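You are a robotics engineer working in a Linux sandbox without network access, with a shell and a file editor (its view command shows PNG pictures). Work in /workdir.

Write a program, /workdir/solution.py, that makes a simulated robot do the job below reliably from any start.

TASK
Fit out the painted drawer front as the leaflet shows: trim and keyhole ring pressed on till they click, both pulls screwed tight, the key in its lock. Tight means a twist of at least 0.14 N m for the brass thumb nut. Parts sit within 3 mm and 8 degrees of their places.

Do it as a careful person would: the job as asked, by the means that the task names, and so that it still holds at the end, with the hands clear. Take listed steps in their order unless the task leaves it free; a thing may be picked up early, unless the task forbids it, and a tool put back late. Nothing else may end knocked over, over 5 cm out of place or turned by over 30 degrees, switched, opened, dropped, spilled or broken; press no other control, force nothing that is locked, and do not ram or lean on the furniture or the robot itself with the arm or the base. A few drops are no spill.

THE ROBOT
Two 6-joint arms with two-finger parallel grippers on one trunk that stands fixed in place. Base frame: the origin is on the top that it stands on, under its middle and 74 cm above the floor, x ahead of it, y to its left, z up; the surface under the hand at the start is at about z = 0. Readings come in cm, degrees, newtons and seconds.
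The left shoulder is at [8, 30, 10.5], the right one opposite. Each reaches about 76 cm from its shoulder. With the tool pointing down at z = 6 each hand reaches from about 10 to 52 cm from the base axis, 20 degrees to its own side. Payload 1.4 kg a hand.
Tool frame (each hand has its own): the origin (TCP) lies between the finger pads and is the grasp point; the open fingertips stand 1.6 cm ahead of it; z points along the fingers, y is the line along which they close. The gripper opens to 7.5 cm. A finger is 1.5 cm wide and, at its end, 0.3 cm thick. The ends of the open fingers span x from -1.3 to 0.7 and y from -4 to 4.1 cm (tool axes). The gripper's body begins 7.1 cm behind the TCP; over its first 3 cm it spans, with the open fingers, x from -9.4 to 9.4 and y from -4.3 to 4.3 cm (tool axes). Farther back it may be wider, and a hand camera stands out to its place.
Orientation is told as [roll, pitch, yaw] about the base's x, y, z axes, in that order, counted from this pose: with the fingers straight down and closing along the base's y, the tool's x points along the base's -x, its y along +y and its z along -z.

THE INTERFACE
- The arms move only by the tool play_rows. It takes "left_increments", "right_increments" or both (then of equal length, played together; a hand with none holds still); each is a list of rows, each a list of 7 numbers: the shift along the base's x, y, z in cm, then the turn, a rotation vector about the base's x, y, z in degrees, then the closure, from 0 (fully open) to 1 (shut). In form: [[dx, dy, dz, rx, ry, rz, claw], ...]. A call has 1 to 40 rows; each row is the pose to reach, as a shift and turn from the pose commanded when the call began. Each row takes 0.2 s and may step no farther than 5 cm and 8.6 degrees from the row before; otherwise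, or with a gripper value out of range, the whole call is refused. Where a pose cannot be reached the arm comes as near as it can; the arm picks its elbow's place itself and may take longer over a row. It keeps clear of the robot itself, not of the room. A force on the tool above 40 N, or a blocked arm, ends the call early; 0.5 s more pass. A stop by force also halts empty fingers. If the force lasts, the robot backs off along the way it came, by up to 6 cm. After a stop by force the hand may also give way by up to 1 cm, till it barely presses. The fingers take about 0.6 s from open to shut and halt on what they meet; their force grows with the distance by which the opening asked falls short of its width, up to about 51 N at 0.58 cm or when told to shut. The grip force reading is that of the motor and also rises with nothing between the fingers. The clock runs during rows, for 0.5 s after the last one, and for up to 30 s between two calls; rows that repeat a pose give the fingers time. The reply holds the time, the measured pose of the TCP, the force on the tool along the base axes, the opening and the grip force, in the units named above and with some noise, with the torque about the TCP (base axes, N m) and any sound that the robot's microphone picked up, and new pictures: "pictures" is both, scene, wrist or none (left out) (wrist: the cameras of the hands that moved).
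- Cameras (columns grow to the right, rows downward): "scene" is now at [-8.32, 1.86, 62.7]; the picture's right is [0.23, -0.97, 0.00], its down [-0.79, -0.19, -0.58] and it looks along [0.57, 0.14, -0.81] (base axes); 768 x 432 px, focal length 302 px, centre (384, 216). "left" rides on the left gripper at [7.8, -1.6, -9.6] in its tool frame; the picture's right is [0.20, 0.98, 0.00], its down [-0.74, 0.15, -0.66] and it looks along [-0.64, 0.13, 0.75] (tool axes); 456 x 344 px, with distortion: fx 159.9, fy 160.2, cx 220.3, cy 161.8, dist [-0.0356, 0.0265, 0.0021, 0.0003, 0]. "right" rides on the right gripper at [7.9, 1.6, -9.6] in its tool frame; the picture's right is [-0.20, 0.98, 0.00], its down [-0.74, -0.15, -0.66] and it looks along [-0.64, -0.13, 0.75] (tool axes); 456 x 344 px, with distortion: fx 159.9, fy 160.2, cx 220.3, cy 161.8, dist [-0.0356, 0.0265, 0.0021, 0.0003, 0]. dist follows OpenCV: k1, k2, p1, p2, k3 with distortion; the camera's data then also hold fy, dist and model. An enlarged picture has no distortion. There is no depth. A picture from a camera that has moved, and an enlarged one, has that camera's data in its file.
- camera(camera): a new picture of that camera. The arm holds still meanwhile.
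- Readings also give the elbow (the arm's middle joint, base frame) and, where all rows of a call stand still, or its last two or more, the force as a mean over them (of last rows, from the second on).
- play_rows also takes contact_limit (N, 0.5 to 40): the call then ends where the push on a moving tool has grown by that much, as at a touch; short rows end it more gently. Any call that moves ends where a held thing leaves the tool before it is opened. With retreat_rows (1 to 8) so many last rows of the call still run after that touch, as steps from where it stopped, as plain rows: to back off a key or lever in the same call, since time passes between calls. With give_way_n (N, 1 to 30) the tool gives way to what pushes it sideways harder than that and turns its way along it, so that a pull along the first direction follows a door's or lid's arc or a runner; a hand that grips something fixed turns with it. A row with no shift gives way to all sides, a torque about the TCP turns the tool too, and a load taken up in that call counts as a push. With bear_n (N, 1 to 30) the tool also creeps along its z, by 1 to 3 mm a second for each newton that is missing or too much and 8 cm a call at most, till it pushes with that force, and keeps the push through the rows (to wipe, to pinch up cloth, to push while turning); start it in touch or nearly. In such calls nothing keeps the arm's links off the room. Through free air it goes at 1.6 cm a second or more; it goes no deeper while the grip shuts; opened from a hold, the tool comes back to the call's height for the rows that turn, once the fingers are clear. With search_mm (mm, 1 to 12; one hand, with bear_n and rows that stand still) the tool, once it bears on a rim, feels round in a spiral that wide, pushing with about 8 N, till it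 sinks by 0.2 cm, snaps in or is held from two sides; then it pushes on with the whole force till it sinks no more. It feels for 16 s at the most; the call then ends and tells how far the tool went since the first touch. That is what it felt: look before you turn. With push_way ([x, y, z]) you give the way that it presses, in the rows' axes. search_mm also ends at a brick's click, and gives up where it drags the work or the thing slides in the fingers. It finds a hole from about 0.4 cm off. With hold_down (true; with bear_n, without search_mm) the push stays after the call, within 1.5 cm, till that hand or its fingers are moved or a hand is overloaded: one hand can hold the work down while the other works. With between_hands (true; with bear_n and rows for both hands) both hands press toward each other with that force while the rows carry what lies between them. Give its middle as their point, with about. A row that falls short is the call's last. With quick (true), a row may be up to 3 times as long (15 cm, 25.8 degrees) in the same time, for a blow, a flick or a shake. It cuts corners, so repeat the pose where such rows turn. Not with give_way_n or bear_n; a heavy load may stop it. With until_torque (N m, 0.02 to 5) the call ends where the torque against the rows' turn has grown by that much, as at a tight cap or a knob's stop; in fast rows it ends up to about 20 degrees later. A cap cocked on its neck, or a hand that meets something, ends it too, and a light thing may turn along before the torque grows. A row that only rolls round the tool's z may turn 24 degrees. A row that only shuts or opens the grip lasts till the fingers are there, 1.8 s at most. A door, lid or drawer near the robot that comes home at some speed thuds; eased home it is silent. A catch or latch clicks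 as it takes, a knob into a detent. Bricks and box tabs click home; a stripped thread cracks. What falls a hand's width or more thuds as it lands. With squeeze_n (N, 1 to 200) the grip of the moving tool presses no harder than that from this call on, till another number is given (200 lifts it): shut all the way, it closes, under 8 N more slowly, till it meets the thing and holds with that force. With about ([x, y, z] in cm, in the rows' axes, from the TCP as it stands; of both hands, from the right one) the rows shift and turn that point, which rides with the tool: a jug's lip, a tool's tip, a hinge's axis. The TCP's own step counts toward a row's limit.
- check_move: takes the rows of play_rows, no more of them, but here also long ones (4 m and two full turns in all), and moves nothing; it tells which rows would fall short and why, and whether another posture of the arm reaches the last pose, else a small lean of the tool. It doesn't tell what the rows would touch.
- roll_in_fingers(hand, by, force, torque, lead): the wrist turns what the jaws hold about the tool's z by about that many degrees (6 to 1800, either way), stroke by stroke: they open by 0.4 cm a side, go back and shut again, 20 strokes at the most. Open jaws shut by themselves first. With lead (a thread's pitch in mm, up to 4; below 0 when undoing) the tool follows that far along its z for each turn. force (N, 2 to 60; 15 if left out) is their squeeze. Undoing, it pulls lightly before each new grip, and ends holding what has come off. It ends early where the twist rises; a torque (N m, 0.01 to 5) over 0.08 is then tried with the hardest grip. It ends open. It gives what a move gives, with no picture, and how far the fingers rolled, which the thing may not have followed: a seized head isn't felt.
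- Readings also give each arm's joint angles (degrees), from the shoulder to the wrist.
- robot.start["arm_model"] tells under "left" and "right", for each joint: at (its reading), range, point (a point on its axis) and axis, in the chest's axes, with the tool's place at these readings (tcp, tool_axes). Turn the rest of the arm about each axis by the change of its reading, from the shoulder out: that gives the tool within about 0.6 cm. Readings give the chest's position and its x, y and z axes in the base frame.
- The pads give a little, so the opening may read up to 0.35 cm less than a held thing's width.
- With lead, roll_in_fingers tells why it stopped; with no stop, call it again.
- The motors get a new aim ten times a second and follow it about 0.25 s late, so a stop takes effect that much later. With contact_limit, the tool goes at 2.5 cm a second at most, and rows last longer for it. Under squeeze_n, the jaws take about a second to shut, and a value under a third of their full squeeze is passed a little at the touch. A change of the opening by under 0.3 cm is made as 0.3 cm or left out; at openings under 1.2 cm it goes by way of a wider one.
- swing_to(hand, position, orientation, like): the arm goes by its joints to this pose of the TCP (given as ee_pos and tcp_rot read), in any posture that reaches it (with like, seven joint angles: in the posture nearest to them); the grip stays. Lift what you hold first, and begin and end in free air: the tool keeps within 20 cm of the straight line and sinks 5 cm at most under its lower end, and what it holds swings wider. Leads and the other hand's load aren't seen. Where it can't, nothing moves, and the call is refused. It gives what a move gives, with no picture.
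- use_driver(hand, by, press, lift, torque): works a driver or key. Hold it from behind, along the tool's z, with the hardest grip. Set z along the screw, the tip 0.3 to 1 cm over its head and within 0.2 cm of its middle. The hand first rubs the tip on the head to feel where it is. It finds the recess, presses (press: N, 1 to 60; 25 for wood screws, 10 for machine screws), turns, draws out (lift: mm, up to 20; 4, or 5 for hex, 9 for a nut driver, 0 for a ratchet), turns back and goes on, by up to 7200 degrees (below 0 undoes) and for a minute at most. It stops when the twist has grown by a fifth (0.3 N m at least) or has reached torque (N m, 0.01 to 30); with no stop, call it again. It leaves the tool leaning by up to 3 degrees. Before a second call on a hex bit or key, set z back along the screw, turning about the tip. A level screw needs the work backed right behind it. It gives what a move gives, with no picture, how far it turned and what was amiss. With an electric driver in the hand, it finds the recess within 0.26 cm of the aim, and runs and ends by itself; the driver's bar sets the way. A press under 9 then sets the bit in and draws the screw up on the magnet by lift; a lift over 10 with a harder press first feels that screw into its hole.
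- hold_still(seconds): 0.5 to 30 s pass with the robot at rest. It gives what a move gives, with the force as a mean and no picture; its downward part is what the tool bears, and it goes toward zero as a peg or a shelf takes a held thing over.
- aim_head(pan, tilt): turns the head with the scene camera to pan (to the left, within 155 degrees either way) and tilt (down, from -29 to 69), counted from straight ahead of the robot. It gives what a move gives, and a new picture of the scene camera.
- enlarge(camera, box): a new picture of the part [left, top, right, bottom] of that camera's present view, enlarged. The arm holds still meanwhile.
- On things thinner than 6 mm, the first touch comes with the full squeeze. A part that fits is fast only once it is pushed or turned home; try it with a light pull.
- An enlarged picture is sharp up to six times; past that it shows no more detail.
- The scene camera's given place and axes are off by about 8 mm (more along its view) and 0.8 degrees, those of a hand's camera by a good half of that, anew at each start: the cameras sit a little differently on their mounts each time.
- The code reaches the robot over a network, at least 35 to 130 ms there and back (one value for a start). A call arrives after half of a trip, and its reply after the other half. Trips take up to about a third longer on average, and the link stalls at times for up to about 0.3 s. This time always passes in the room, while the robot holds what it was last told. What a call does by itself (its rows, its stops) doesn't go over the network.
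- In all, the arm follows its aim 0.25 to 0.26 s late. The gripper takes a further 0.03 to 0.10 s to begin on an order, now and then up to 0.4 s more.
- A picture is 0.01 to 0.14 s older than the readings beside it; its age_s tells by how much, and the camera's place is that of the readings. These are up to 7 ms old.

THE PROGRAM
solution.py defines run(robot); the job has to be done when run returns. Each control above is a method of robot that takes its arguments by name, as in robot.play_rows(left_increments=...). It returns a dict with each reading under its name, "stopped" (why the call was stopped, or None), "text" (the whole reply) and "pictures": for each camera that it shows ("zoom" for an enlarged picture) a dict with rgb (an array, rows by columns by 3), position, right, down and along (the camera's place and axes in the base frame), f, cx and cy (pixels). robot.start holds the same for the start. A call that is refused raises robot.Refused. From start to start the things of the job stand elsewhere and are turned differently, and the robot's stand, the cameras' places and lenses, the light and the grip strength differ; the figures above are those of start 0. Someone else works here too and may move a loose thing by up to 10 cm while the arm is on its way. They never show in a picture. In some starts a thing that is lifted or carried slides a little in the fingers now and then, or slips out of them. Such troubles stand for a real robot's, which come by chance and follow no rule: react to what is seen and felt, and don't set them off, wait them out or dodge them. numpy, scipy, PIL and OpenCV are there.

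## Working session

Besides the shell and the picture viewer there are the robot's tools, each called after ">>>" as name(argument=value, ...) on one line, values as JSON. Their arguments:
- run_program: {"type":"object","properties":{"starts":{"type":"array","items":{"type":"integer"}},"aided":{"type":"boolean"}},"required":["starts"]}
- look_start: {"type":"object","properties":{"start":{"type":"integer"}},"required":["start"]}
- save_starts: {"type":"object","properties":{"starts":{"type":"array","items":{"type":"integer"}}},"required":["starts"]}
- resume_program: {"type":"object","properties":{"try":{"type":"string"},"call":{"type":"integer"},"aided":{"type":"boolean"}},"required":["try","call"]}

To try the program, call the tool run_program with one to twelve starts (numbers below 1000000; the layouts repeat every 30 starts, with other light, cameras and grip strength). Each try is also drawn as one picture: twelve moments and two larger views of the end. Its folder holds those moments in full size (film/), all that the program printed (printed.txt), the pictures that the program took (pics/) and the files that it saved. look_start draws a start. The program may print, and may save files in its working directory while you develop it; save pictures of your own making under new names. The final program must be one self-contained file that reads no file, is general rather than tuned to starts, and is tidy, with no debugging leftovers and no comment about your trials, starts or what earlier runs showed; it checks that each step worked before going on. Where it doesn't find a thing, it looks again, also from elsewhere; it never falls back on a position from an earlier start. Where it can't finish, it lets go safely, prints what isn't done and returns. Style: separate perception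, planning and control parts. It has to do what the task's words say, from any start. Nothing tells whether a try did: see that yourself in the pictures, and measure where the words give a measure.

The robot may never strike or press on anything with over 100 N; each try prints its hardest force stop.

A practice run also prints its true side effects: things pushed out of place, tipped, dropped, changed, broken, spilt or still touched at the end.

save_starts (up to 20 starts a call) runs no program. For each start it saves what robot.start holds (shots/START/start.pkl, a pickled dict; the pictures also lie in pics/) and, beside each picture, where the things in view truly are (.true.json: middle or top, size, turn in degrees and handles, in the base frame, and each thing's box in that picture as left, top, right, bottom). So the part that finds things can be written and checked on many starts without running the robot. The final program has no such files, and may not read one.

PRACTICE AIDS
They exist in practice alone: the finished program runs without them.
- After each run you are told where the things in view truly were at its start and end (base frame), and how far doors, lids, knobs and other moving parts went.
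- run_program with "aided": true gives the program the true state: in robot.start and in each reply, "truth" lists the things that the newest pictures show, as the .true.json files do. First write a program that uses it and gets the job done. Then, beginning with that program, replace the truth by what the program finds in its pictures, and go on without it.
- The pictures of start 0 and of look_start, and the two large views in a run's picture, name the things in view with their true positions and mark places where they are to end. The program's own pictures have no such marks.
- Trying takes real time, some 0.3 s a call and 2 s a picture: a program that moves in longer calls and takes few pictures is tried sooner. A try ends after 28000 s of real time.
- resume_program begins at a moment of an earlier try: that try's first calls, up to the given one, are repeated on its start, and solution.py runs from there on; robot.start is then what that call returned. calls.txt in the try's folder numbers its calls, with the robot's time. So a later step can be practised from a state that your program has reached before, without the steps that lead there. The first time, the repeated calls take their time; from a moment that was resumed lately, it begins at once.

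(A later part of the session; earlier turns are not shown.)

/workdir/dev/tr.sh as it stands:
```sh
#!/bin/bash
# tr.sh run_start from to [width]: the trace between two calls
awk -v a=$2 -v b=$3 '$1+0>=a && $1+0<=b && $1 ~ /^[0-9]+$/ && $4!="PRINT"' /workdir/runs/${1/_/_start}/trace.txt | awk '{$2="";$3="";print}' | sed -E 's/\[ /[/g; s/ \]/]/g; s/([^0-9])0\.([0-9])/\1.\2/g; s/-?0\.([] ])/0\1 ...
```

>>> run_program(starts=[12,0,4,5,2,3,6,9,10,15], aided=true)

```text
start 12: the program ran to its end; ended at 531 s after 432 calls; force stops 0; side effects: none; picture: runs/023_start12/film.png
truly, at the start (base frame, cm): brass back plate middle [22.0, 36.5, 2.9], turned -90.0 degrees; brass bail pull middle [28.1, 35.5, 2.2], turned -90.0 degrees; brass back plate middle [22.0, -32.5, 2.9], turned -90.0 degrees; brass bail pull middle [28.1, -31.5, 2.2], turned -90.0 degrees; drawer key middle [49.5, -36.5, 4.3], turned -90.0 degrees; long moulding middle [43.8, 2.0, 2.1], turned -90.0 degrees; short moulding middle [40.0, 31.0, 2.1], turned -90.0 degrees; left carved leaf middle [37.3, 40.5, 2.0], turned -90.0 degrees; corner rosette middle [48.5, 27.0, 2.1], turned -90.0 degrees; corner rosette middle [49.3, 33.5, 2.1], turned -90.0 degrees; brass thumb nut middle [31.0, 49.4, 1.0], turned -166.0 degrees; brass thumb nut middle [44.5, 41.0, 2.6], turned 90.0 degrees; long moulding middle [48.6, 2.0, 2.1], turned -90.0 degrees; short moulding middle [17.0, -27.4, 0.7], turned 177.0 degrees; right carved leaf middle [37.3, -36.5, 2.0], turned -90.0 degrees; corner rosette middle [44.1, -25.7, 2.1], turned 102.0 degrees
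truly, at the end (base frame, cm): brass back plate middle [22.0, 36.5, 2.9], turned -90.0 degrees; brass bail pull middle [28.1, 35.5, 2.2], turned -90.0 degrees; brass back plate middle [22.0, -32.5, 2.9], turned -90.0 degrees; brass bail pull middle [28.1, -31.5, 2.2], turned -90.0 degrees; drawer key middle [29.5, 2.2, 5.1], turned 88.0 degrees; long moulding middle [43.8, 2.0, 2.1], turned -90.0 degrees; short moulding middle [29.2, 24.2, 4.1], turned -90.0 degrees; left carved leaf middle [37.3, 40.5, 2.0], turned -90.0 degrees; corner rosette middle [48.5, 27.0, 2.1], turned -90.0 degrees; corner rosette middle [49.3, 33.5, 2.1], turned -90.0 degrees; brass thumb nut middle [31.0, 49.4, 1.0], turned -166.0 degrees; brass thumb nut middle [44.5, 41.0, 2.6], turned 90.0 degrees; long moulding middle [48.6, 2.0, 2.1], turned -90.0 degrees; short moulding middle [29.2, -20.0, 4.1], turned 89.0 degrees; right carved leaf middle [37.3, -36.5, 2.0], turned -90.0 degrees; corner rosette middle [44.1, -25.7, 2.1], turned 102.0 degrees
left: K
setbacks 5 t 531 calls 432 cpu 68 rss 217

start 0: the program ran to its end; ended at 133 s after 125 calls; force stops 0; side effects: none; picture: runs/023_start0/film.png
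truly, at the start (base frame, cm): brass back plate middle [22.0, 36.5, 2.9], turned -90.0 degrees; brass bail pull middle [28.1, 35.5, 2.2], turned -90.0 degrees; brass back plate middle [22.0, -32.5, 2.9], turned -90.0 degrees; brass bail pull middle [28.1, -31.5, 2.2], turned -90.0 degrees; drawer key middle [49.5, -36.5, 4.3], turned -90.0 degrees; long moulding middle [43.8, 2.0, 2.1], turned -90.0 degrees; short moulding middle [40.0, 31.0, 2.1], turned -90.0 degrees; left carved leaf middle [35.6, 39.8, 2.0], turned 154.0 degrees; corner rosette middle [42.9, 25.6, 2.1], turned 111.0 degrees; corner rosette middle [49.3, 33.5, 2.1], turned -90.0 degrees; brass thumb nut middle [44.5, 35.5, 2.6], turned 90.0 degrees; brass thumb nut middle [27.9, 46.6, 1.1], turned 173.0 degrees; long moulding middle [48.6, 2.0, 2.1], turned -90.0 degrees; short moulding middle [14.6, -20.5, 0.7], turned -170.0 degrees; right carved leaf middle [38.1, -38.1, 2.0], turned -33.0 degrees; corner rosette middle [44.0, -24.0, 2.1], turned 53.0 degrees
truly, at the end (base frame, cm): brass back plate middle [22.0, 36.5, 2.9], turned -90.0 degrees; brass bail pull middle [28.1, 35.5, 2.2], turned -90.0 degrees; brass back plate middle [22.0, -32.5, 2.9], turned -90.0 degrees; brass bail pull middle [28.1, -31.5, 2.2], turned -90.0 degrees; drawer key middle [29.7, 2.0, 5.1], turned 91.0 degrees; long moulding middle [43.8, 2.0, 2.1], turned -90.0 degrees; short moulding middle [40.0, 31.0, 2.1], turned -90.0 degrees; left carved leaf middle [35.6, 39.8, 2.0], turned 154.0 degrees; corner rosette middle [42.9, 25.6, 2.1], turned 111.0 degrees; corner rosette middle [49.3, 33.5, 2.1], turned -90.0 degrees; brass thumb nut middle [44.5, 35.5, 2.6], turned 90.0 degrees; brass thumb nut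 middle [27.9, 46.6, 1.1], turned 173.0 degrees; long moulding middle [48.6, 2.0, 2.1], turned -90.0 degrees; short moulding middle [14.6, -20.5, 0.7], turned -170.0 degrees; right carved leaf middle [38.1, -38.1, 2.0], turned -33.0 degrees; corner rosette middle [44.0, -24.0, 2.1], turned 53.0 degrees
left: 
setbacks 0 t 133 calls 125 cpu 16 rss 208

start 4: the program ran to its end; ended at 215 s after 187 calls; force stops 0; side effects: none; picture: runs/023_start4/film.png
truly, at the start (base frame, cm): brass back plate middle [22.0, 56.5, 2.9], turned -90.0 degrees; brass bail pull middle [28.1, 55.5, 2.2], turned -90.0 degrees; brass back plate middle [22.0, -12.5, 2.9], turned -90.0 degrees; brass bail pull middle [28.1, -11.5, 2.2], turned -90.0 degrees; drawer key middle [49.5, -16.5, 4.3], turned -90.0 degrees; long moulding middle [43.8, 22.0, 2.1], turned -90.0 degrees; short moulding middle [40.0, 51.0, 2.1], turned -90.0 degrees; left carved leaf middle [37.3, 60.5, 2.0], turned -90.0 degrees; corner rosette middle [48.5, 47.0, 2.1], turned -90.0 degrees; corner rosette middle [49.3, 53.5, 2.1], turned -90.0 degrees; brass thumb nut middle [44.5, 55.5, 2.6], turned 90.0 degrees; brass thumb nut middle [46.8, 67.0, 0.9], turned -121.0 degrees; long moulding middle [48.6, 22.0, 2.1], turned -90.0 degrees; short moulding middle [40.0, -7.0, 2.1], turned -90.0 degrees; right carved leaf middle [36.0, -15.3, 2.0], turned 103.0 degrees; corner rosette middle [49.5, -2.6, 2.1], turned -157.0 degrees
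truly, at the end (base frame, cm): brass back plate middle [22.0, 56.5, 2.9], turned -90.0 degrees; brass bail pull middle [28.1, 55.5, 2.2], turned -90.0 degrees; brass back plate middle [22.0, -12.5, 2.9], turned -90.0 degrees; brass bail pull middle [28.1, -11.5, 2.2], turned -90.0 degrees; drawer key middle [29.7, 22.2, 5.1], turned -90.0 degrees; long moulding middle [43.8, 22.0, 2.1], turned -90.0 degrees; short moulding middle [40.0, 51.0, 2.1], turned -90.0 degrees; left carved leaf middle [37.3, 60.5, 2.0], turned -90.0 degrees; corner rosette middle [48.5, 47.0, 2.1], turned -90.0 degrees; corner rosette middle [49.3, 53.5, 2.1], turned -90.0 degrees; brass thumb nut middle [44.5, 55.5, 2.6], turned 90.0 degrees; brass thumb nut middle [46.8, 67.0, 0.9], turned -121.0 degrees; long moulding middle [48.6, 22.0, 2.1], turned -90.0 degrees; short moulding middle [40.0, -7.0, 2.1], turned -90.0 degrees; right carved leaf middle [35.9, -15.3, 2.0], turned 103.0 degrees; corner rosette middle [49.5, -2.6, 2.1], turned -157.0 degrees
left: 
setbacks 0 t 215 calls 187 cpu 26 rss 214

start 5: the program ran to its end; ended at 467 s after 368 calls; force stops 0; side effects: none; picture: runs/023_start5/film.png
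truly, at the start (base frame, cm): brass back plate middle [22.0, 16.5, 2.9], turned -90.0 degrees; brass bail pull middle [28.1, 15.5, 2.2], turned -90.0 degrees; brass back plate middle [22.0, -52.5, 2.9], turned -90.0 degrees; brass bail pull middle [28.1, -51.5, 2.2], turned -90.0 degrees; drawer key middle [49.5, -56.5, 4.3], turned -90.0 degrees; long moulding middle [43.8, -18.0, 2.1], turned -90.0 degrees; short moulding middle [40.0, 11.0, 2.1], turned -90.0 degrees; left carved leaf middle [37.3, 20.5, 2.0], turned -90.0 degrees; corner rosette middle [48.5, 7.0, 2.1], turned -90.0 degrees; corner rosette middle [49.3, 13.5, 2.1], turned -90.0 degrees; brass thumb nut middle [54.1, 26.6, 1.1], turned -164.0 degrees; brass thumb nut middle [29.8, 25.4, 1.2], turned 51.0 degrees; long moulding middle [48.6, -18.0, 2.1], turned -90.0 degrees; short moulding middle [15.4, -54.7, 1.4], turned 146.0 degrees; right carved leaf middle [37.8, -58.4, 2.0], turned 29.0 degrees; corner rosette middle [48.5, -43.0, 2.1], turned -90.0 degrees
truly, at the end (base frame, cm): brass back plate middle [22.0, 16.5, 2.9], turned -90.0 degrees; brass bail pull middle [28.1, 15.5, 2.2], turned -90.0 degrees; brass back plate middle [22.0, -52.5, 2.9], turned -90.0 degrees; brass bail pull middle [28.1, -51.5, 2.2], turned -90.0 degrees; drawer key middle [49.5, -56.5, 4.3], turned -90.0 degrees; long moulding middle [43.8, -18.0, 2.1], turned -90.0 degrees; short moulding middle [40.0, 11.0, 2.1], turned -90.0 degrees; left carved leaf middle [37.3, 20.5, 2.0], turned -90.0 degrees; corner rosette middle [48.5, 7.0, 2.1], turned -90.0 degrees; corner rosette middle [49.3, 13.5, 2.1], turned -90.0 degrees; brass thumb nut middle [54.1, 26.6, 1.1], turned -164.0 degrees; brass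 thumb nut middle [29.8, 25.4, 1.2], turned 51.0 degrees; long moulding middle [48.6, -18.0, 2.1], turned -90.0 degrees; short moulding middle [15.3, -54.7, 1.4], turned 146.0 degrees; right carved leaf middle [37.8, -58.4, 2.0], turned 29.0 degrees; corner rosette middle [48.5, -43.0, 2.1], turned -90.0 degrees
left: gK
setbacks 4 t 467 calls 368 cpu 38 rss 219

start 2: the program ran to its end; ended at 137 s after 127 calls; force stops 0; side effects: none; picture: runs/023_start2/film.png
truly, at the start (base frame, cm): brass back plate middle [17.0, 41.5, 2.9], turned -90.0 degrees; brass bail pull middle [23.1, 40.5, 2.2], turned -90.0 degrees; brass back plate middle [17.0, -27.5, 2.9], turned -90.0 degrees; brass bail pull middle [23.1, -26.5, 2.2], turned -90.0 degrees; drawer key middle [44.5, -31.5, 4.3], turned -90.0 degrees; long moulding middle [38.8, 7.0, 2.1], turned -90.0 degrees; short moulding middle [35.0, 36.0, 2.1], turned -90.0 degrees; left carved leaf middle [32.3, 45.5, 2.0], turned -90.0 degrees; corner rosette middle [43.5, 32.0, 2.1], turned -90.0 degrees; corner rosette middle [44.3, 38.5, 2.1], turned -90.0 degrees; brass thumb nut middle [38.8, 51.6, 1.1], turned 3.0 degrees; brass thumb nut middle [37.8, 32.5, 2.6], turned -104.0 degrees; long moulding middle [43.6, 7.0, 2.1], turned -90.0 degrees; short moulding middle [35.0, -22.0, 2.1], turned -90.0 degrees; right carved leaf middle [32.2, -33.2, 2.0], turned -52.0 degrees; corner rosette middle [46.0, -19.4, 2.1], turned -6.0 degrees
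truly, at the end (base frame, cm): brass back plate middle [17.0, 41.5, 2.9], turned -90.0 degrees; brass bail pull middle [23.1, 40.5, 2.2], turned -90.0 degrees; brass back plate middle [17.0, -27.5, 2.9], turned -90.0 degrees; brass bail pull middle [23.1, -26.5, 2.2], turned -90.0 degrees; drawer key middle [24.7, 6.9, 5.1], turned 90.0 degrees; long moulding middle [38.8, 7.0, 2.1], turned -90.0 degrees; short moulding middle [35.0, 36.0, 2.1], turned -90.0 degrees; left carved leaf middle [32.3, 45.5, 2.0], turned -90.0 degrees; corner rosette middle [43.5, 32.0, 2.1], turned -90.0 degrees; corner rosette middle [44.3, 38.5, 2.1], turned -90.0 degrees; brass thumb nut middle [38.8, 51.6, 1.1], turned 3.0 degrees; brass thumb nut middle [37.8, 32.5, 2.6], turned -104.0 degrees; long moulding middle [43.6, 7.0, 2.1], turned -90.0 degrees; short moulding middle [35.0, -22.0, 2.1], turned -90.0 degrees; right carved leaf middle [32.2, -33.2, 2.0], turned -52.0 degrees; corner rosette middle [46.0, -19.4, 2.1], turned -6.0 degrees
left: 
setbacks 0 t 137 calls 127 cpu 18 rss 213

start 3: the program ran to its end; ended at 156 s after 148 calls; force stops 0; side effects: none; picture: runs/023_start3/film.png
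truly, at the start (base frame, cm): brass back plate middle [22.0, 46.5, 2.9], turned -90.0 degrees; brass bail pull middle [28.1, 45.5, 2.2], turned -90.0 degrees; brass back plate middle [22.0, -22.5, 2.9], turned -90.0 degrees; brass bail pull middle [28.1, -21.5, 2.2], turned -90.0 degrees; drawer key middle [49.5, -26.5, 4.3], turned -90.0 degrees; long moulding middle [43.8, 12.0, 2.1], turned -90.0 degrees; short moulding middle [40.0, 41.0, 2.1], turned -90.0 degrees; left carved leaf middle [37.3, 50.5, 2.0], turned -90.0 degrees; corner rosette middle [47.6, 36.5, 2.1], turned -162.0 degrees; corner rosette middle [41.5, 36.3, 2.1], turned 171.0 degrees; brass thumb nut middle [38.0, 44.6, 2.6], turned -82.0 degrees; brass thumb nut middle [44.3, 55.2, 1.2], turned -101.0 degrees; long moulding middle [48.6, 12.0, 2.1], turned -90.0 degrees; short moulding middle [40.0, -17.0, 2.1], turned -90.0 degrees; right carved leaf middle [38.1, -24.6, 2.0], turned 75.0 degrees; corner rosette middle [50.6, -13.6, 2.1], turned -74.0 degrees
truly, at the end (base frame, cm): brass back plate middle [22.0, 46.5, 2.9], turned -90.0 degrees; brass bail pull middle [28.1, 45.5, 2.2], turned -90.0 degrees; brass back plate middle [22.0, -22.5, 2.9], turned -90.0 degrees; brass bail pull middle [28.1, -21.5, 2.2], turned -90.0 degrees; drawer key middle [29.6, 12.0, 5.1], turned -90.0 degrees; long moulding middle [43.8, 12.0, 2.1], turned -90.0 degrees; short moulding middle [40.0, 41.0, 2.1], turned -90.0 degrees; left carved leaf middle [37.3, 50.5, 2.0], turned -90.0 degrees; corner rosette middle [47.6, 36.5, 2.1], turned -162.0 degrees; corner rosette middle [41.5, 36.3, 2.1], turned 171.0 degrees; brass thumb nut middle [38.0, 44.6, 2.6], turned -82.0 degrees; brass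 thumb nut middle [44.3, 55.2, 1.2], turned -101.0 degrees; long moulding middle [48.6, 12.0, 2.1], turned -90.0 degrees; short moulding middle [40.0, -17.0, 2.1], turned -90.0 degrees; right carved leaf middle [38.1, -24.6, 2.0], turned 75.0 degrees; corner rosette middle [50.6, -13.6, 2.1], turned -74.0 degrees
left: 
setbacks 0 t 156 calls 148 cpu 20 rss 219

start 6: the program ran to its end; ended at 211 s after 211 calls; force stops 0; side effects: none; picture: runs/023_start6/film.png
truly, at the start (base frame, cm): brass back plate middle [22.0, 56.5, 2.9], turned -90.0 degrees; brass bail pull middle [28.1, 55.5, 2.2], turned -90.0 degrees; brass back plate middle [22.0, -12.5, 2.9], turned -90.0 degrees; brass bail pull middle [28.1, -11.5, 2.2], turned -90.0 degrees; drawer key middle [49.5, -16.5, 4.3], turned -90.0 degrees; long moulding middle [43.8, 22.0, 2.1], turned -90.0 degrees; short moulding middle [40.0, 51.0, 2.1], turned -90.0 degrees; left carved leaf middle [37.3, 60.5, 2.0], turned -90.0 degrees; corner rosette middle [48.5, 47.0, 2.1], turned -90.0 degrees; corner rosette middle [49.3, 53.5, 2.1], turned -90.0 degrees; brass thumb nut middle [49.1, 65.2, 1.2], turned 153.0 degrees; brass thumb nut middle [41.1, 46.7, 2.6], turned 164.0 degrees; long moulding middle [48.6, 22.0, 2.1], turned -90.0 degrees; short moulding middle [40.0, -7.0, 2.1], turned -90.0 degrees; right carved leaf middle [37.3, -16.5, 2.0], turned -90.0 degrees; corner rosette middle [43.8, -2.4, 2.1], turned -42.0 degrees
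truly, at the end (base frame, cm): brass back plate middle [22.0, 56.5, 2.9], turned -90.0 degrees; brass bail pull middle [28.1, 55.5, 2.2], turned -90.0 degrees; brass back plate middle [22.0, -12.5, 2.9], turned -90.0 degrees; brass bail pull middle [28.1, -11.5, 2.2], turned -90.0 degrees; drawer key middle [28.8, 22.9, 4.2], turned -99.0 degrees; long moulding middle [43.8, 22.0, 2.1], turned -90.0 degrees; short moulding middle [40.0, 51.0, 2.1], turned -90.0 degrees; left carved leaf middle [37.3, 60.5, 2.0], turned -90.0 degrees; corner rosette middle [48.5, 47.0, 2.1], turned -90.0 degrees; corner rosette middle [49.3, 53.5, 2.1], turned -90.0 degrees; brass thumb nut middle [49.1, 65.2, 1.2], turned 153.0 degrees; brass thumb nut middle [41.1, 46.7, 2.6], turned 164.0 degrees; long moulding middle [48.6, 22.0, 2.1], turned -90.0 degrees; short moulding middle [40.0, -7.0, 2.1], turned -90.0 degrees; right carved leaf middle [37.3, -16.5, 2.0], turned -90.0 degrees; corner rosette middle [43.8, -2.4, 2.1], turned -42.0 degrees
left: 
setbacks 0 t 211 calls 211 cpu 31 rss 216

start 9: the program ran to its end; ended at 76 s after 65 calls; force stops 0; side effects: none; picture: runs/023_start9/film.png
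truly, at the start (base frame, cm): brass back plate middle [17.0, 41.5, 2.9], turned -90.0 degrees; brass bail pull middle [23.1, 40.5, 2.2], turned -90.0 degrees; brass back plate middle [17.0, -27.5, 2.9], turned -90.0 degrees; brass bail pull middle [23.1, -26.5, 2.2], turned -90.0 degrees; drawer key middle [44.5, -31.5, 4.3], turned -90.0 degrees; long moulding middle [38.8, 7.0, 2.1], turned -90.0 degrees; short moulding middle [35.0, 36.0, 2.1], turned -90.0 degrees; left carved leaf middle [32.3, 45.5, 2.0], turned -90.0 degrees; corner rosette middle [43.5, 32.0, 2.1], turned -90.0 degrees; corner rosette middle [39.0, 41.1, 2.1], turned 91.0 degrees; brass thumb nut middle [44.3, 50.2, 1.2], turned -65.0 degrees; brass thumb nut middle [39.5, 46.0, 2.6], turned 90.0 degrees; long moulding middle [43.6, 7.0, 2.1], turned -90.0 degrees; short moulding middle [35.0, -22.0, 2.1], turned -90.0 degrees; right carved leaf middle [30.7, -31.9, 2.0], turned 169.0 degrees; corner rosette middle [43.5, -18.0, 2.1], turned -90.0 degrees
truly, at the end (base frame, cm): brass back plate middle [17.0, 41.5, 2.9], turned -90.0 degrees; brass bail pull middle [23.1, 40.5, 2.2], turned -90.0 degrees; brass back plate middle [17.0, -27.5, 2.9], turned -90.0 degrees; brass bail pull middle [23.1, -26.5, 2.2], turned -90.0 degrees; drawer key middle [24.5, 6.9, 5.1], turned 90.0 degrees; long moulding middle [38.8, 7.0, 2.1], turned -90.0 degrees; short moulding middle [35.0, 36.0, 2.1], turned -90.0 degrees; left carved leaf middle [32.3, 45.5, 2.0], turned -90.0 degrees; corner rosette middle [43.5, 32.0, 2.1], turned -90.0 degrees; corner rosette middle [39.0, 41.1, 2.1], turned 91.0 degrees; brass thumb nut middle [44.3, 50.2, 1.2], turned -65.0 degrees; brass thumb nut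 middle [39.5, 46.0, 2.6], turned 90.0 degrees; long moulding middle [43.6, 7.0, 2.1], turned -90.0 degrees; short moulding middle [35.0, -22.0, 2.1], turned -90.0 degrees; right carved leaf middle [30.7, -31.9, 2.0], turned 169.0 degrees; corner rosette middle [43.5, -18.0, 2.1], turned -90.0 degrees
left: 
setbacks 0 t 76 calls 65 cpu 14 rss 219

start 10: the program ran to its end; ended at 364 s after 361 calls; force stops 0; side effects: none; picture: runs/023_start10/film.png
truly, at the start (base frame, cm): brass back plate middle [17.0, 46.5, 2.9], turned -90.0 degrees; brass bail pull middle [23.1, 45.5, 2.2], turned -90.0 degrees; brass back plate middle [17.0, -22.5, 2.9], turned -90.0 degrees; brass bail pull middle [23.1, -21.5, 2.2], turned -90.0 degrees; drawer key middle [44.5, -26.5, 4.3], turned -90.0 degrees; long moulding middle [38.8, 12.0, 2.1], turned -90.0 degrees; short moulding middle [35.0, 41.0, 2.1], turned -90.0 degrees; left carved leaf middle [32.3, 50.5, 2.0], turned -90.0 degrees; corner rosette middle [43.5, 37.0, 2.1], turned -90.0 degrees; corner rosette middle [45.4, 45.0, 2.1], turned 175.0 degrees; brass thumb nut middle [46.5, 55.4, 1.1], turned 169.0 degrees; brass thumb nut middle [39.1, 46.8, 2.6], turned 57.0 degrees; long moulding middle [43.6, 12.0, 2.1], turned -90.0 degrees; short moulding middle [32.9, -16.3, 2.1], turned 103.0 degrees; right carved leaf middle [32.3, -26.5, 2.0], turned -90.0 degrees; corner rosette middle [43.5, -13.0, 2.1], turned -90.0 degrees
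truly, at the end (base frame, cm): brass back plate middle [17.0, 46.5, 2.9], turned -90.0 degrees; brass bail pull middle [23.1, 45.5, 2.2], turned -90.0 degrees; brass back plate middle [17.0, -22.5, 2.9], turned -90.0 degrees; brass bail pull middle [23.1, -21.5, 2.2], turned -90.0 degrees; drawer key middle [24.4, 12.2, 5.1], turned 87.0 degrees; long moulding middle [38.8, 12.0, 2.1], turned -90.0 degrees; short moulding middle [35.0, 41.0, 2.1], turned -90.0 degrees; left carved leaf middle [32.3, 50.6, 2.0], turned -90.0 degrees; corner rosette middle [43.5, 37.0, 2.1], turned -90.0 degrees; corner rosette middle [45.4, 45.0, 2.1], turned 175.0 degrees; brass thumb nut middle [46.5, 55.4, 1.1], turned 169.0 degrees; brass thumb nut middle [39.1, 46.8, 2.6], turned 57.0 degrees; long moulding middle [43.6, 12.0, 2.1], turned -90.0 degrees; short moulding middle [32.9, -16.3, 2.1], turned 103.0 degrees; right carved leaf middle [32.3, -26.5, 2.0], turned -90.0 degrees; corner rosette middle [43.5, -13.0, 2.1], turned -90.0 degrees
left: K
setbacks 5 t 364 calls 361 cpu 28 rss 233

start 15: the program ran to its end; ended at 143 s after 132 calls; force stops 0; side effects: none; picture: runs/023_start15/film.png
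truly, at the start (base frame, cm): brass back plate middle [22.0, 36.5, 2.9], turned -90.0 degrees; brass bail pull middle [28.1, 35.5, 2.2], turned -90.0 degrees; brass back plate middle [22.0, -32.5, 2.9], turned -90.0 degrees; brass bail pull middle [28.1, -31.5, 2.2], turned -90.0 degrees; drawer key middle [49.5, -36.5, 4.3], turned -90.0 degrees; long moulding middle [43.8, 2.0, 2.1], turned -90.0 degrees; short moulding middle [40.0, 31.0, 2.1], turned -90.0 degrees; left carved leaf middle [37.3, 40.5, 2.0], turned -90.0 degrees; corner rosette middle [49.5, 44.9, 1.6], turned -109.0 degrees; corner rosette middle [42.3, 25.8, 2.1], turned 154.0 degrees; brass thumb nut middle [44.5, 35.5, 2.6], turned 90.0 degrees; brass thumb nut middle [48.5, 28.2, 2.6], turned 27.0 degrees; long moulding middle [48.6, 2.0, 2.1], turned -90.0 degrees; short moulding middle [14.7, -14.6, 0.7], turned 177.0 degrees; right carved leaf middle [35.4, -37.0, 2.0], turned -170.0 degrees; corner rosette middle [48.5, -23.0, 2.1], turned -90.0 degrees
truly, at the end (base frame, cm): brass back plate middle [22.0, 36.5, 2.9], turned -90.0 degrees; brass bail pull middle [28.1, 35.5, 2.2], turned -90.0 degrees; brass back plate middle [22.0, -32.5, 2.9], turned -90.0 degrees; brass bail pull middle [28.1, -31.5, 2.2], turned -90.0 degrees; drawer key middle [29.5, 1.9, 5.1], turned 90.0 degrees; long moulding middle [43.8, 2.0, 2.1], turned -90.0 degrees; short moulding middle [29.2, 24.1, 4.1], turned -90.0 degrees; left carved leaf middle [37.3, 40.5, 2.0], turned -90.0 degrees; corner rosette middle [49.5, 45.0, 1.6], turned -109.0 degrees; corner rosette middle [42.3, 25.8, 2.1], turned 154.0 degrees; brass thumb nut middle [44.5, 35.5, 2.6], turned 90.0 degrees; brass thumb nut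 middle [48.5, 28.2, 2.6], turned 27.0 degrees; long moulding middle [48.6, 2.0, 2.1], turned -90.0 degrees; short moulding middle [29.2, -20.1, 4.1], turned 90.0 degrees; right carved leaf middle [35.4, -37.0, 2.0], turned -170.0 degrees; corner rosette middle [48.5, -23.0, 2.1], turned -90.0 degrees
left: 
setbacks 0 t 143 calls 132 cpu 18 rss 213
```

```bash
cd /workdir; dev/tr.sh 023_5 0 140 150 | grep -v "^ *lost" | head -50
```

```text
0 kit [27.32 -17.42 3.4] y-0 t0 m.87
1 travel left [-1.98 66.83 17.51] y45 l25 miss [.13 -.01 -.06] 3s
2 travel right [-1.85 -32.03 17.55] y-45 l25 miss [-.04 -.03 -.01] 3s
9 overview m.92 [1332 975]
9 leaflet [25.1 8.5 -3.4] y0 t0
9 survey:
9 search_near [17. 41. -2.]
10 travel left [1.41 14.55 9.01] y-20 l11 miss [-.12 .01 .15] 12s
11 calibrate left [7.71 -1.71 -10.02] m.77
12 look loc[-1.64 .91 -.4 2.07 -.05 -4.17] m.93
13 travel left [15.06 40.95 9.56] y0 l9 miss [.13 -.04 -.26] 4s
14 look loc[-.27 .43 -.06 .09 .22 -.25] m.97
18 survey:
18 search_near [2. 42. -2.]
19 travel left [.17 43.04 10.21] y-30 l10 miss [-.04 .04 .35] 3s
20 look loc[-.44 -.17 0 -.09 -.8 0] m.89
24 survey:
24 search_near [-12. 36. -2.]
25 travel left [-11.73 37.97 9.85] y-90 l11 miss [.29 -.11 -.01] 3s
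26 look loc[.05 -.21 .01 .17 -.11 -.41] m.81
30 survey:
30 search_near [15. 28. -2.]
31 travel left [10.95 30.06 9.25] y-31 l19 miss [-.41 -.04 .04] 3s
32 look loc[-.09 -.02 .15 .14 .04 -.31] m.93
36 survey:
36 search_near [17. -41. -2.]
37 travel left [-3.58 66.97 17.26] y41 l25 miss [.42 .13 -.01] 5s
38 travel right [3.14 -13.92 9.27] y-0 l1 miss [.14 .08 .27] 2s
39 calibrate right [8.17 1.91 -9.85] m.75
40 look loc[-1.92 .72 -.06 3.09 -.9 .73] m.90
41 travel right [13.25 -38.96 9.29] y-30 l20 miss [-.14 .02 -.11] 4s
42 look loc[-.48 -.32 -.43 .13 .69 .02] m.93
46 survey:
46 search_near [2. -42. -2.]
47 travel right [1.37 -40.33 9.59] y-60 l10 miss [.33 -.14 -.27] 3s
48 look loc[-.18 .07 -.02 .51 -.36 .08] m.90
52 survey:
52 search_near [-12. -36. -2.]
53 travel right [-13.27 -34.19 10.06] y-61 l10 miss [-.23 .06 .19] 5s
54 look loc[-.06 .05 -.07 .23 -.23 .1] m.88
58 survey:
58 search_near [15. -28. -2.]
59 travel right [13.37 -26.91 9.87] y-30 l10 miss [.13 .05 .09] 5s
60 look loc[-.04 -.1 -.03 .06 .1 .06] m.92
64 survey:
64 search_near [21. 12. -2.]
65 travel right [17.27 9.79 9.49] y30 l20 miss [-.12 -.21 .22] 5s
66 look loc[.01 .06 -.22 -.55 .12 .04] m.97
70 survey:
70 search_near [0 12. -2.]
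```

```bash
cd /workdir; n=$(grep "===== key " runs/023_start10/trace.txt | awk '{print $1}'); dev/tr.sh 023_10 $n 260 170 | grep -v "^ *lost" | head -50
```

```text
99 measure loc[.06 .01 -.11 .03 -.09 .02] m.91 -> keyhole ring [.41 -.01 -.01] y-44 t0 q.94 d [.01 -.01 -.01 -.17 -.2 .77]
99 ===== key cpu 17 rss 233
100 travel left [1.87 36.18 16.58] y42 l20 miss [.17 .05 -.01] 5s
100 plan key [20.3 -38.5 -2.] y0 t0 q1.00 right cost 3.2 take [20.3 -38.36 2.93] y-90 l15 -> seat [.4 0 -1.2] y180 t0 [.4 -.14 3.73] y90 l15 .1s
101 travel right [20.11 -38.39 7.99] y-90 l15 miss [-.18 -.02 .07] 4s
103 measure loc[.04 -.33 .08 .47 .2 -.79] m.91 -> key [20.2 -38.47 -1.97] y-3 t1 q.60 d [-.1 .03 .03 -.18 .89 -2.63]
103 survey:
103 plan key [20.2 -38.47 -1.97] y-3 t1 q.60 right cost 1.8 take [20.29 -38.32 2.95] y-92 l15 -> seat [.4 0 -1.2] y180 t0 [.4 -.14 3.73] y90 l15 .1s
106 measure loc[-.01 -.01 .1 .16 -.32 .1] m.87 -> key [20.32 -38.35 -1.79] y-0 t1 q.66 d [.12 .12 .18 -.66 -.58 2.36]
108 descend True miss [.03 .02 -.11] F[.1 -.4 .1] M[-.01 .02 0] gap1.85 g.1 s[0 0 0]
109 set_gap .00 [20.22 -38.16 3.04] y-90 l16 F[-.1 .6 1.] M[.01 .01 .02] gap.43 g51.5 s[.17 .04 -.01]
112 watch loc[0 -.01 -.01 -.01 -.06 -.12] m.95 dH [.02 -.09 -.05 -.61 .1 -.18] m.85/.00/.00
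113 travel right [.47 -.15 8.06] y90 l14 miss [.07 -.01 .38] 7s
115 watch loc[-.11 -.18 -.4 -.74 .1 -.06] m.95 dH [0 .01 .01 .02 -.02 -.13] m.86/.00/.00 err [.01 -.33 3.93 -1.31 .07 -.22]
118 watch loc[-.04 .02 -.01 -.07 .13 -.05] m.93 dH [.01 -.02 0 -.35 -.01 .05] m.80/.00/.00 err [0 .02 2.25 -.37 .01 .26]
119 sink [-.1 .12 2.28 .48 -.36 .2] F[.9 .7 4.1] M[-.05 .04 -.03] gap.43 g50.6 s[.16 -.01 -.8]
134 rub False calls 15 [.06 .18 .01 .4 -.75 0] F[-2.1 -4.7 .2] M[0 -.02 -.03] gap.43 g50.9 s[-.2 0 -.78]
136 watch loc[.03 -.08 -.04 -.21 -.12 -.08] m.94 dH [0 -.01 .01 -.28 .06 .11] m.79/.76/.00 err [.02 .21 2.24 .18 -1.06 .36]
136 heed [.03 .19 -.24 0 0 0]
140 watch loc[-.16 .07 -.08 -.06 .06 .25] m.95 dH [-.01 -.06 .1 -.91 .03 -.19] m.89/.00/.00 err [-.26 -.1 2.09 -1.52 .67 .19]
143 watch loc[-.02 .04 .01 .01 -.07 .11] m.94 dH [.02 .09 -.11 1.31 -.19 -.03] m.86/.00/.00 err [0 .08 2.22 1.04 -.11 .01]
146 watch loc[-.01 -.02 -.01 -.02 .04 -.07] m.95 dH [-.01 0 -.02 -.31 .08 .01] m.83/.00/.00 err [0 0 2.29 .17 .21 0]
147 sink [-.05 .04 1.47 .24 .16 -.12] F[.1 .2 .1] M[0 .01 .03] gap.43 g50.6 s[-.03 -.02 .04]
147 rub True calls 0 [0 0 0 0 0 0] F[.1 .2 .1] M[0 .01 .03] gap.43 g50.6 s[-.03 -.02 .04]
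148 wriggle [0 .03 -.28 .72 -.25 0] F[-.3 -2.6 -1.] M[.02 -.01 .01] gap.43 g50.6 s[-.02 -.07 -.28]
150 watch loc[.03 -.02 0 .01 -.04 .03] m.94 dH [0 -.03 .12 -.55 .01 .14] m.81/.00/.00 err [.07 .03 1.28 .25 -.02 .13]
159 press 22 clicked False [-.05 -.26 -.46] F[-1.4 -5.5 22.5] M[-.24 .16 .06] gap.43 g51.0 s[.06 .15 -6.17]
161 set_gap 1.25 [.36 -.56 4.13] y90 l16 F[-.1 -.6 .7] M[.03 0 0] gap1.25 g.1 s[.03 .05 .19]
164 measure loc[-.01 -.01 -.08 .03 .54 -.06] m.84 -> key [.35 -.16 -.89] y180 t1 q.67 d [-.05 -.16 .31 1.11 .67 -.05]
164 PRESS AGAIN
167 descend True miss [0 .05 -.3] F[-.6 .2 1.] M[.01 0 -.02] gap1.25 g.0 s[0 0 0]
168 set_gap .00 [.38 -.39 3.68] y90 l16 F[.5 .4 .4] M[-.04 .01 -.01] gap.43 g51.0 s[.03 .04 .05]
176 press 34 clicked False [-.19 -.21 -.35] F[-2. -6.4 26.4] M[-.28 .2 .01] gap.43 g51.8 s[.2 .21 -7.63]
178 set_gap 1.25 [.29 -.48 3.76] y90 l17 F[-.9 -.5 -.9] M[.03 .01 -.02] gap1.22 g.0 s[-.03 .04 -.03]
181 measure loc[0 -.03 -.01 -.15 -.25 .02] m.91 -> key [.33 -.19 -.72] y180 t1 q.67 d [-.02 -.03 .17 -.24 -1.83 -.18]
181 PRESS AGAIN
184 descend True miss [-.1 .07 .03] F[-1.7 -2.9 -1.] M[.07 .01 -.01] gap1.22 g.1 s[0 0 0]
185 set_gap .00 [.29 -.36 4.4] y90 l16 F[0 -2. 1.4] M[0 -.03 -.02] gap.43 g51.1 s[-.15 .04 -.17]
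193 press 34 clicked False [-.25 -.14 -.55] F[-2.8 -8. 27.6] M[-.18 .23 .04] gap.46 g51.1 s[.08 .14 -7.67]
195 set_gap 1.25 [.24 -.33 4.26] y90 l17 F[-.2 -.4 .4] M[.01 .01 .03] gap1.25 g.1 s[-.1 .05 -.01]
198 measure loc[-.01 -.07 .04 -.12 -.14 .1] m.91 -> key [.34 -.22 -.66] y180 t2 q.64 d [.01 -.03 .06 -.3 -.4 -.11]
198 SETBACK the key doesn't sit in its place
198 BACK OFF right F[-1.5 -4.1 -1.3] M[.03 0 -.05] gap1.25 g.1 s[-.1 .04 .08]
199 set_gap 2.25 [.21 -.4 7.18] y90 l17 F[-.4 -.6 -.3] M[.02 .02 .01] gap2.26 g.0 s[-.06 .02 .02]
200 plan key [.34 -.22 -.66] y180 t2 q1.00 right cost 1.8 take [.21 -.41 4.26] y90 l16 -> seat [.4 0 -1.2] y180 t0 [.4 -.14 3.73] y90 l15 .1s
201 travel right [.19 -.39 9.29] y90 l16 miss [-.03 .01 .04] 1s
203 measure loc[-.09 0 -.07 -.11 .05 -.04] m.90 -> key [.33 -.25 -.61] y179 t2 q.62 d [-.01 -.03 .06 .33 .24 -.87]
203 plan key [.33 -.25 -.61] y179 t2 q.62 right cost 1.7 take [.21 -.46 4.31] y89 l16 -> seat [.4 0 -1.2] y180 t0 [.4 -.14 3.73] y90 l15 .1s
203 TAKE OVER
205 measure loc[-.01 0 0 .02 -.03 0] m.89 -> key [.33 -.26 -.58] y179 t2 q.61 d [0 -.02 .02 .13 -.07 .04]
```

```bash
cd /workdir; grep -n "ring\|UNFIN\|SETBACK\|=====" runs/023_start5/trace.txt | cut -c1-170 | head -24; echo; grep "keyhole ring" runs/021_start5/trace.txt | cut -c1-170 | head -4; sed -n 6,30p runs/023_start5/trace.txt | cut -c1-90
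```

```text
8:       keyhole ring [20.36 38.5  -2.02] y-141 t1 q0.96 
30:       keyhole ring [20.52 38.51 -2.17] y-139 t1 q0.95 
34:       lost: ['keyhole ring', 'rosette', 'rosette', 'thumb nut'] known 16
120: 101     85   130 ===== keyhole ring cpu 21 rss 219
121: 101     85   130 plan keyhole ring [20.52 38.51 -1.98] y-139 t1 q0.95 left cost 4.9 take [20.25 38.83 -0.19] y-49 l22 -> seat [0.4 0.  0. ] y-75 t0 [0.28 0.43 1.78] 
123: 104     91   136   measure loc[ 0.01 -0.12  0.06  0.08 -0.2  -0.26] m0.93 -> keyhole ring [20.3  38.43 -1.97] y-140 t1 q0.92 d [-0.22 -0.08  0.01 -0.56 -1.36 -0.76]
124: 104     91   136 plan keyhole ring [20.3  38.43 -1.97] y-140 t1 q0.92 left cost 3.0 take [19.99 38.77 -0.2 ] y-50 l23 -> seat [0.4 0.  0. ] y-75 t0 [0.28 0.43 1.78] 
125: 107     92   138   measure loc[ 0.02 -0.04  0.12  0.13 -0.14  0.09] m0.89 -> keyhole ring [20.27 38.44 -1.94] y-48 t1 q0.91 d [-0.03  0.    0.03  0.02  0.04  1.87]
147: 153    146   321 SETBACK the keyhole ring can't be lined up with its place
148: 153    146   321 PRINT Setback: the keyhole ring can't be lined up with its place
153: 162    161   347 plan keyhole ring [20.27 38.44 -2.  ] y-48 t0 q1.00 left cost 2.8 take [19.97 38.77 -0.22] y-48 l22 -> seat [0.4 0.  0. ] y-75 t0 [0.28 0.43 1.78] y
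155: 165    163   349   measure loc[ 0.08  0.16  0.11 -0.04 -0.35  0.1 ] m0.92 -> keyhole ring [20.38 38.48 -1.96] y-48 t1 q0.91 d [ 0.11  0.04  0.04  0.02 -0.62  0.01]
156: 165    163   349 plan keyhole ring [20.38 38.48 -1.96] y-48 t1 q0.91 left cost 2.9 take [20.07 38.81 -0.18] y-49 l23 -> seat [0.4 0.  0. ] y-75 t0 [0.28 0.43 1.78] y
157: 168    164   351   measure loc[-0.05  0.09  0.13  0.06  0.01  0.13] m0.90 -> keyhole ring [20.3  38.51 -1.87] y-50 t0 q0.90 d [-0.08  0.03  0.09  0.02  0.2  -1.45]
180: 217    221   537 SETBACK the keyhole ring can't be lined up with its place
181: 217    221   537 PRINT Setback: the keyhole ring can't be lined up with its place
184: 218    223   544 SETBACK stopped in row 3 (left hand): the arm was blocked; the commanded pose is now the measured one
189: 221    234   550 plan keyhole ring [-1.65  2.53  0.3 ] y-76 t8 q1.00 right cost 2.6 take [-1.6   2.5   2.03] y-60 l1 -> seat [0.4 0.  0. ] y30 t0 [ 0.24 -0.09  1.72]
191: 224    238   553   measure loc[ 0.06 -0.02  0.05  0.4  -0.14 -0.11] m0.83 -> keyhole ring [-1.04  1.58  0.02] y-74 t0 q0.97 d [ 0.62 -0.95 -0.28 -6.75 -5.1   1.34]
192: 224    238   554 plan keyhole ring [-1.04  1.58  0.02] y-74 t0 q0.97 right cost 0.7 take [-1.07  1.64  1.67] y-59 l0 -> seat [0.4 0.  0. ] y30 t0 [ 0.36 -0.02  1.65]
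193: 227    240   555   measure loc[-0.02  0.1   0.01  0.15  0.04  0.18] m0.89 -> keyhole ring [-1.03  1.56 -0.02] y-58 t1 q0.97 d [ 0.01 -0.02 -0.04 -0.06  0.01  0.9 ]
262: 356    450  1204 SETBACK the keyhole ring doesn't go on
263: 356    450  1204 PRINT Setback: the keyhole ring doesn't go on
268: 365    461  1221 UNFINISHED the trial ends here

       keyhole ring [20.35 38.5  -2.01] y-157 t1 q0.95 
       keyhole ring [20.41 38.49 -2.05] y-149 t0 q0.96 
       lost: ['keyhole ring', 'rosette', 'rosette', 'thumb nut'] known 17
 128    118   172 ===== keyhole ring cpu 18 rss 228
   9      7    30 survey: 
       long moulding [14.62 -0.02 -1.98] y180 t1 q0.97 
       keyhole ring [20.36 38.5  -2.02] y-141 t1 q0.96 
       short moulding [10.89 29.02 -2.06] y-90 t1 q0.96 
       long moulding [19.44 -0.02 -1.99] y180 t1 q0.96 
       bail [ 1.08 33.53 -1.62] y0 t1 q0.95 
       back plate [-7.19 34.49 -1.2 ] y180 t1 q0.91 
       left leaf [ 8.2  38.59 -2.06] y0 t0 q0.91 
       thumb nut [ 0.72 43.45 -3.53] y-159 t1 q0.90 
       thumb nut [ 14.85 -38.16  -2.14] y134 t0 q0.87 
       rosette [19.35 25.   -2.03] y-136 t0 q0.86 
       rosette [ 20.15 -31.52  -2.  ] y134 t1 q0.86 
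       rosette [ 19.36 -25.04  -2.01] y137 t1 q0.85 
       rosette [20.18 31.51 -2.02] y-135 t1 q0.84 
       thumb nut [25.12 43.47 -2.25] y-57 t92 q0.82 
       right leaf [  8.68 -40.48  -2.03] y119 t1 q0.76 
       lost: [] known 16
   9      7    31 search_near [17. 41. -2.]
  10     19    38  travel left [ 1.41 14.55  9.01] y-20 l11 miss [-0.12  0.01  0.15] 12s
  11     19    39 calibrate left [  7.71  -1.71 -10.02] m0.77
  12     19    40   look loc[-1.64  0.91 -0.4   2.07 -0.05 -4.17] m0.93
  13     23    42  travel left [15.06 40.95  9.56] y0 l9 miss [ 0.13 -0.04 -0.26] 4s
  14     23    43   look loc[-0.27  0.43 -0.06  0.09  0.22 -0.25] m0.97
  18     23    45 survey: 
       keyhole ring [20.52 38.51 -2.17] y-139 t1 q0.95 
```

```bash
cd /workdir; n=$(grep "===== key " runs/023_start6/trace.txt | awk '{print $1}'); dev/tr.sh 023_6 $n 260 160 | grep -v "^ *lost" | tail -32
```

```text
109 plan key [20.27 -38.58 -1.91] y1 t0 q.87 right cost 7.3 take [20.28 -38.84 2.93] y91 l38 -> seat [.4 0 -1.2] y0 t0 [.4 -.25 3.65] y90 l38 .1s
112 measure loc[.02 .12 .06 .06 -.11 .13] m.72 -> key [20.28 -38.58 -1.92] y0 t0 q.85 d [.01 0 0 .29 -.11 -.17]
115 descend True miss [-.01 -.02 -.32] F[3.7 .3 .6] M[0 0 .03] gap1.85 g.0 s[0 0 0]
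116 set_gap .00 [20.24 -38.88 2.46] y90 l38 F[1.1 -.3 -.5] M[.01 .03 .04] gap.44 g58.8 s[.04 -.01 .15]
119 watch loc[.07 0 .02 .08 -.13 -.08] m.74 dH [.01 -.11 -.11 -.8 -.11 .01] m.95/.00/.00
120 travel right [.03 -.95 7.05] y90 l37 miss [-.18 -.36 .02] 5s
122 watch loc[-.02 -.12 -.09 -.34 -.28 .15] m.94 dH [-.01 0 .03 -.14 .22 0] m.91/.00/.00 err [-.5 -.92 3.74 -1.83 .66 .57]
125 watch loc[.01 .03 -.03 .02 -.07 .05] m.93 dH [.01 .12 .12 .81 -.25 0] m.90/.00/.00 err [.1 .26 2.52 .8 -.38 -.18]
128 watch loc[.07 -.05 0 -.06 -.06 -.01] m.94 dH [0 -.01 .04 -.17 .02 .01] m.86/.00/.00 err [.07 .21 2.78 .21 -.18 -.1]
131 watch loc[-.04 .03 -.04 -.03 .02 -.01] m.94 dH [0 .01 -.11 .41 -.02 -.01] m.79/.90/.00 err [-.07 -.06 1.48 -.13 .2 -.16]
134 watch loc[-.12 .01 -.05 -.12 .04 .07] m.93 dH [-.01 -.09 -.08 -.86 .1 -.01] m.93/.00/.00 err [-.12 -.23 2.16 -1.1 .32 -.09]
137 watch loc[.03 .01 .03 .05 -.08 .03] m.94 dH [.01 .03 .18 .04 -.01 .01] m.90/.00/.00 err [.03 .17 2.62 -.01 -.16 .08]
140 watch loc[-.05 .02 .01 .01 0 .07] m.94 dH [-.01 -.01 -.17 .26 .02 -.01] m.93/.00/.00 err [-.02 0 2.19 .25 -.14 .04]
141 sink [.07 -.03 1.99 .48 -.27 .02] F[1.4 3.5 2.1] M[-.03 .02 -.01] gap.44 g58.8 s[-.01 -.01 -.55]
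156 rub False calls 15 [-.52 .53 .35 1.56 -.14 .47] F[-.5 -1.6 -.4] M[.03 -.03 .04] gap.44 g58.7 s[.02 -.17 -.88]
158 watch loc[.08 -.02 .02 -.07 -.24 .08] m.94 dH [0 -.04 .04 -.67 -.05 0] m.94/.00/.00 err [-.41 .58 2.47 1.42 -.65 .59]
158 heed [.06 .79 -.47 0 0 0]
162 watch loc[-.07 .02 -.06 -.09 .01 -.16] m.88 dH [0 -.11 .06 -.89 -.09 .03] m.88/.00/.00 err [-.61 -.21 1.66 -2.16 .61 -.34]
165 watch loc[-.09 .03 -.1 -.1 -.07 .34] m.94 dH [-.01 -.05 .01 -.32 .23 -.01] m.94/.00/.00 err [.05 -.07 2.39 -.24 .13 .03]
168 watch loc[.04 0 .07 .08 -.05 -.07] m.94 dH [.01 .08 -.04 .83 .04 -.01] m.97/.00/.00 err [.17 .23 2.75 1.07 -.13 .04]
171 watch loc[.11 -.05 .03 .01 -.02 -.14] m.94 dH [0 -.04 .01 -.39 .04 -.01] m.94/.00/.00 err [.14 -.08 2.44 -.01 -.01 -.13]
174 watch loc[.05 -.03 -.01 -.02 .01 -.03] m.94 dH [0 -.04 .01 -.56 -.23 .03] m.93/.00/.00 err [0 -.17 2.24 -.84 -.19 -.05]
177 watch loc[-.09 .03 -.05 -.07 .04 .07] m.94 dH [-.01 .07 -.03 .7 .14 0] m.95/.00/.00 err [-.01 .14 2.12 .44 .12 -.04]
180 watch loc[.07 -.05 .06 .02 -.09 .03] m.92 dH [-.01 -.07 .04 -.68 .02 .01] m.91/.00/.00 err [-.06 -.07 2.42 -.57 .1 .21]
181 sink [.13 -.09 1.71 -.07 -.24 .14] F[.7 1.6 1.2] M[-.02 .03 -.01] gap.44 g58.7 s[-.15 -.01 -.32]
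193 rub True calls 12 [-.55 -.26 -.22 -.11 .36 .03] F[-.6 -.5 -.3] M[0 .04 -.04] gap.44 g58.5 s[-.05 .04 -.08]
194 wriggle [.06 .06 -.11 .7 -.27 -.07] F[-.9 -1.3 .2] M[.03 -.02 -.01] gap.44 g59.2 s[-.11 -.02 -.59]
196 watch loc[.01 0 0 -.04 -.16 .11] m.94 dH [.01 .23 -.07 2.23 -.02 0] m.89/.00/.00 err [-.39 .05 1.37 2.72 -.3 .21]
205 press 22 clicked False [-.23 .66 -.64] F[-3.4 -9.4 18.8] M[-.51 .12 -.04] gap.44 g58.9 s[.12 -.61 -7.57]
207 set_gap 1.25 [-.09 -.7 4.71] y90 l41 F[-1.2 -1.5 -1.1] M[.02 .01 -.03] gap1.22 g.1 s[-.01 -.01 .07]
210 measure loc[.07 -.13 .06 -.06 .01 -.05] m.91 -> key [.4 .02 -1.05] y7 t1 q.32 d [0 .02 .15 -.19 -1.08 7.33]
211 travel right [-3.64 -70.51 16.9] y-45 l22 miss [.16 .07 -.07] 9s
```

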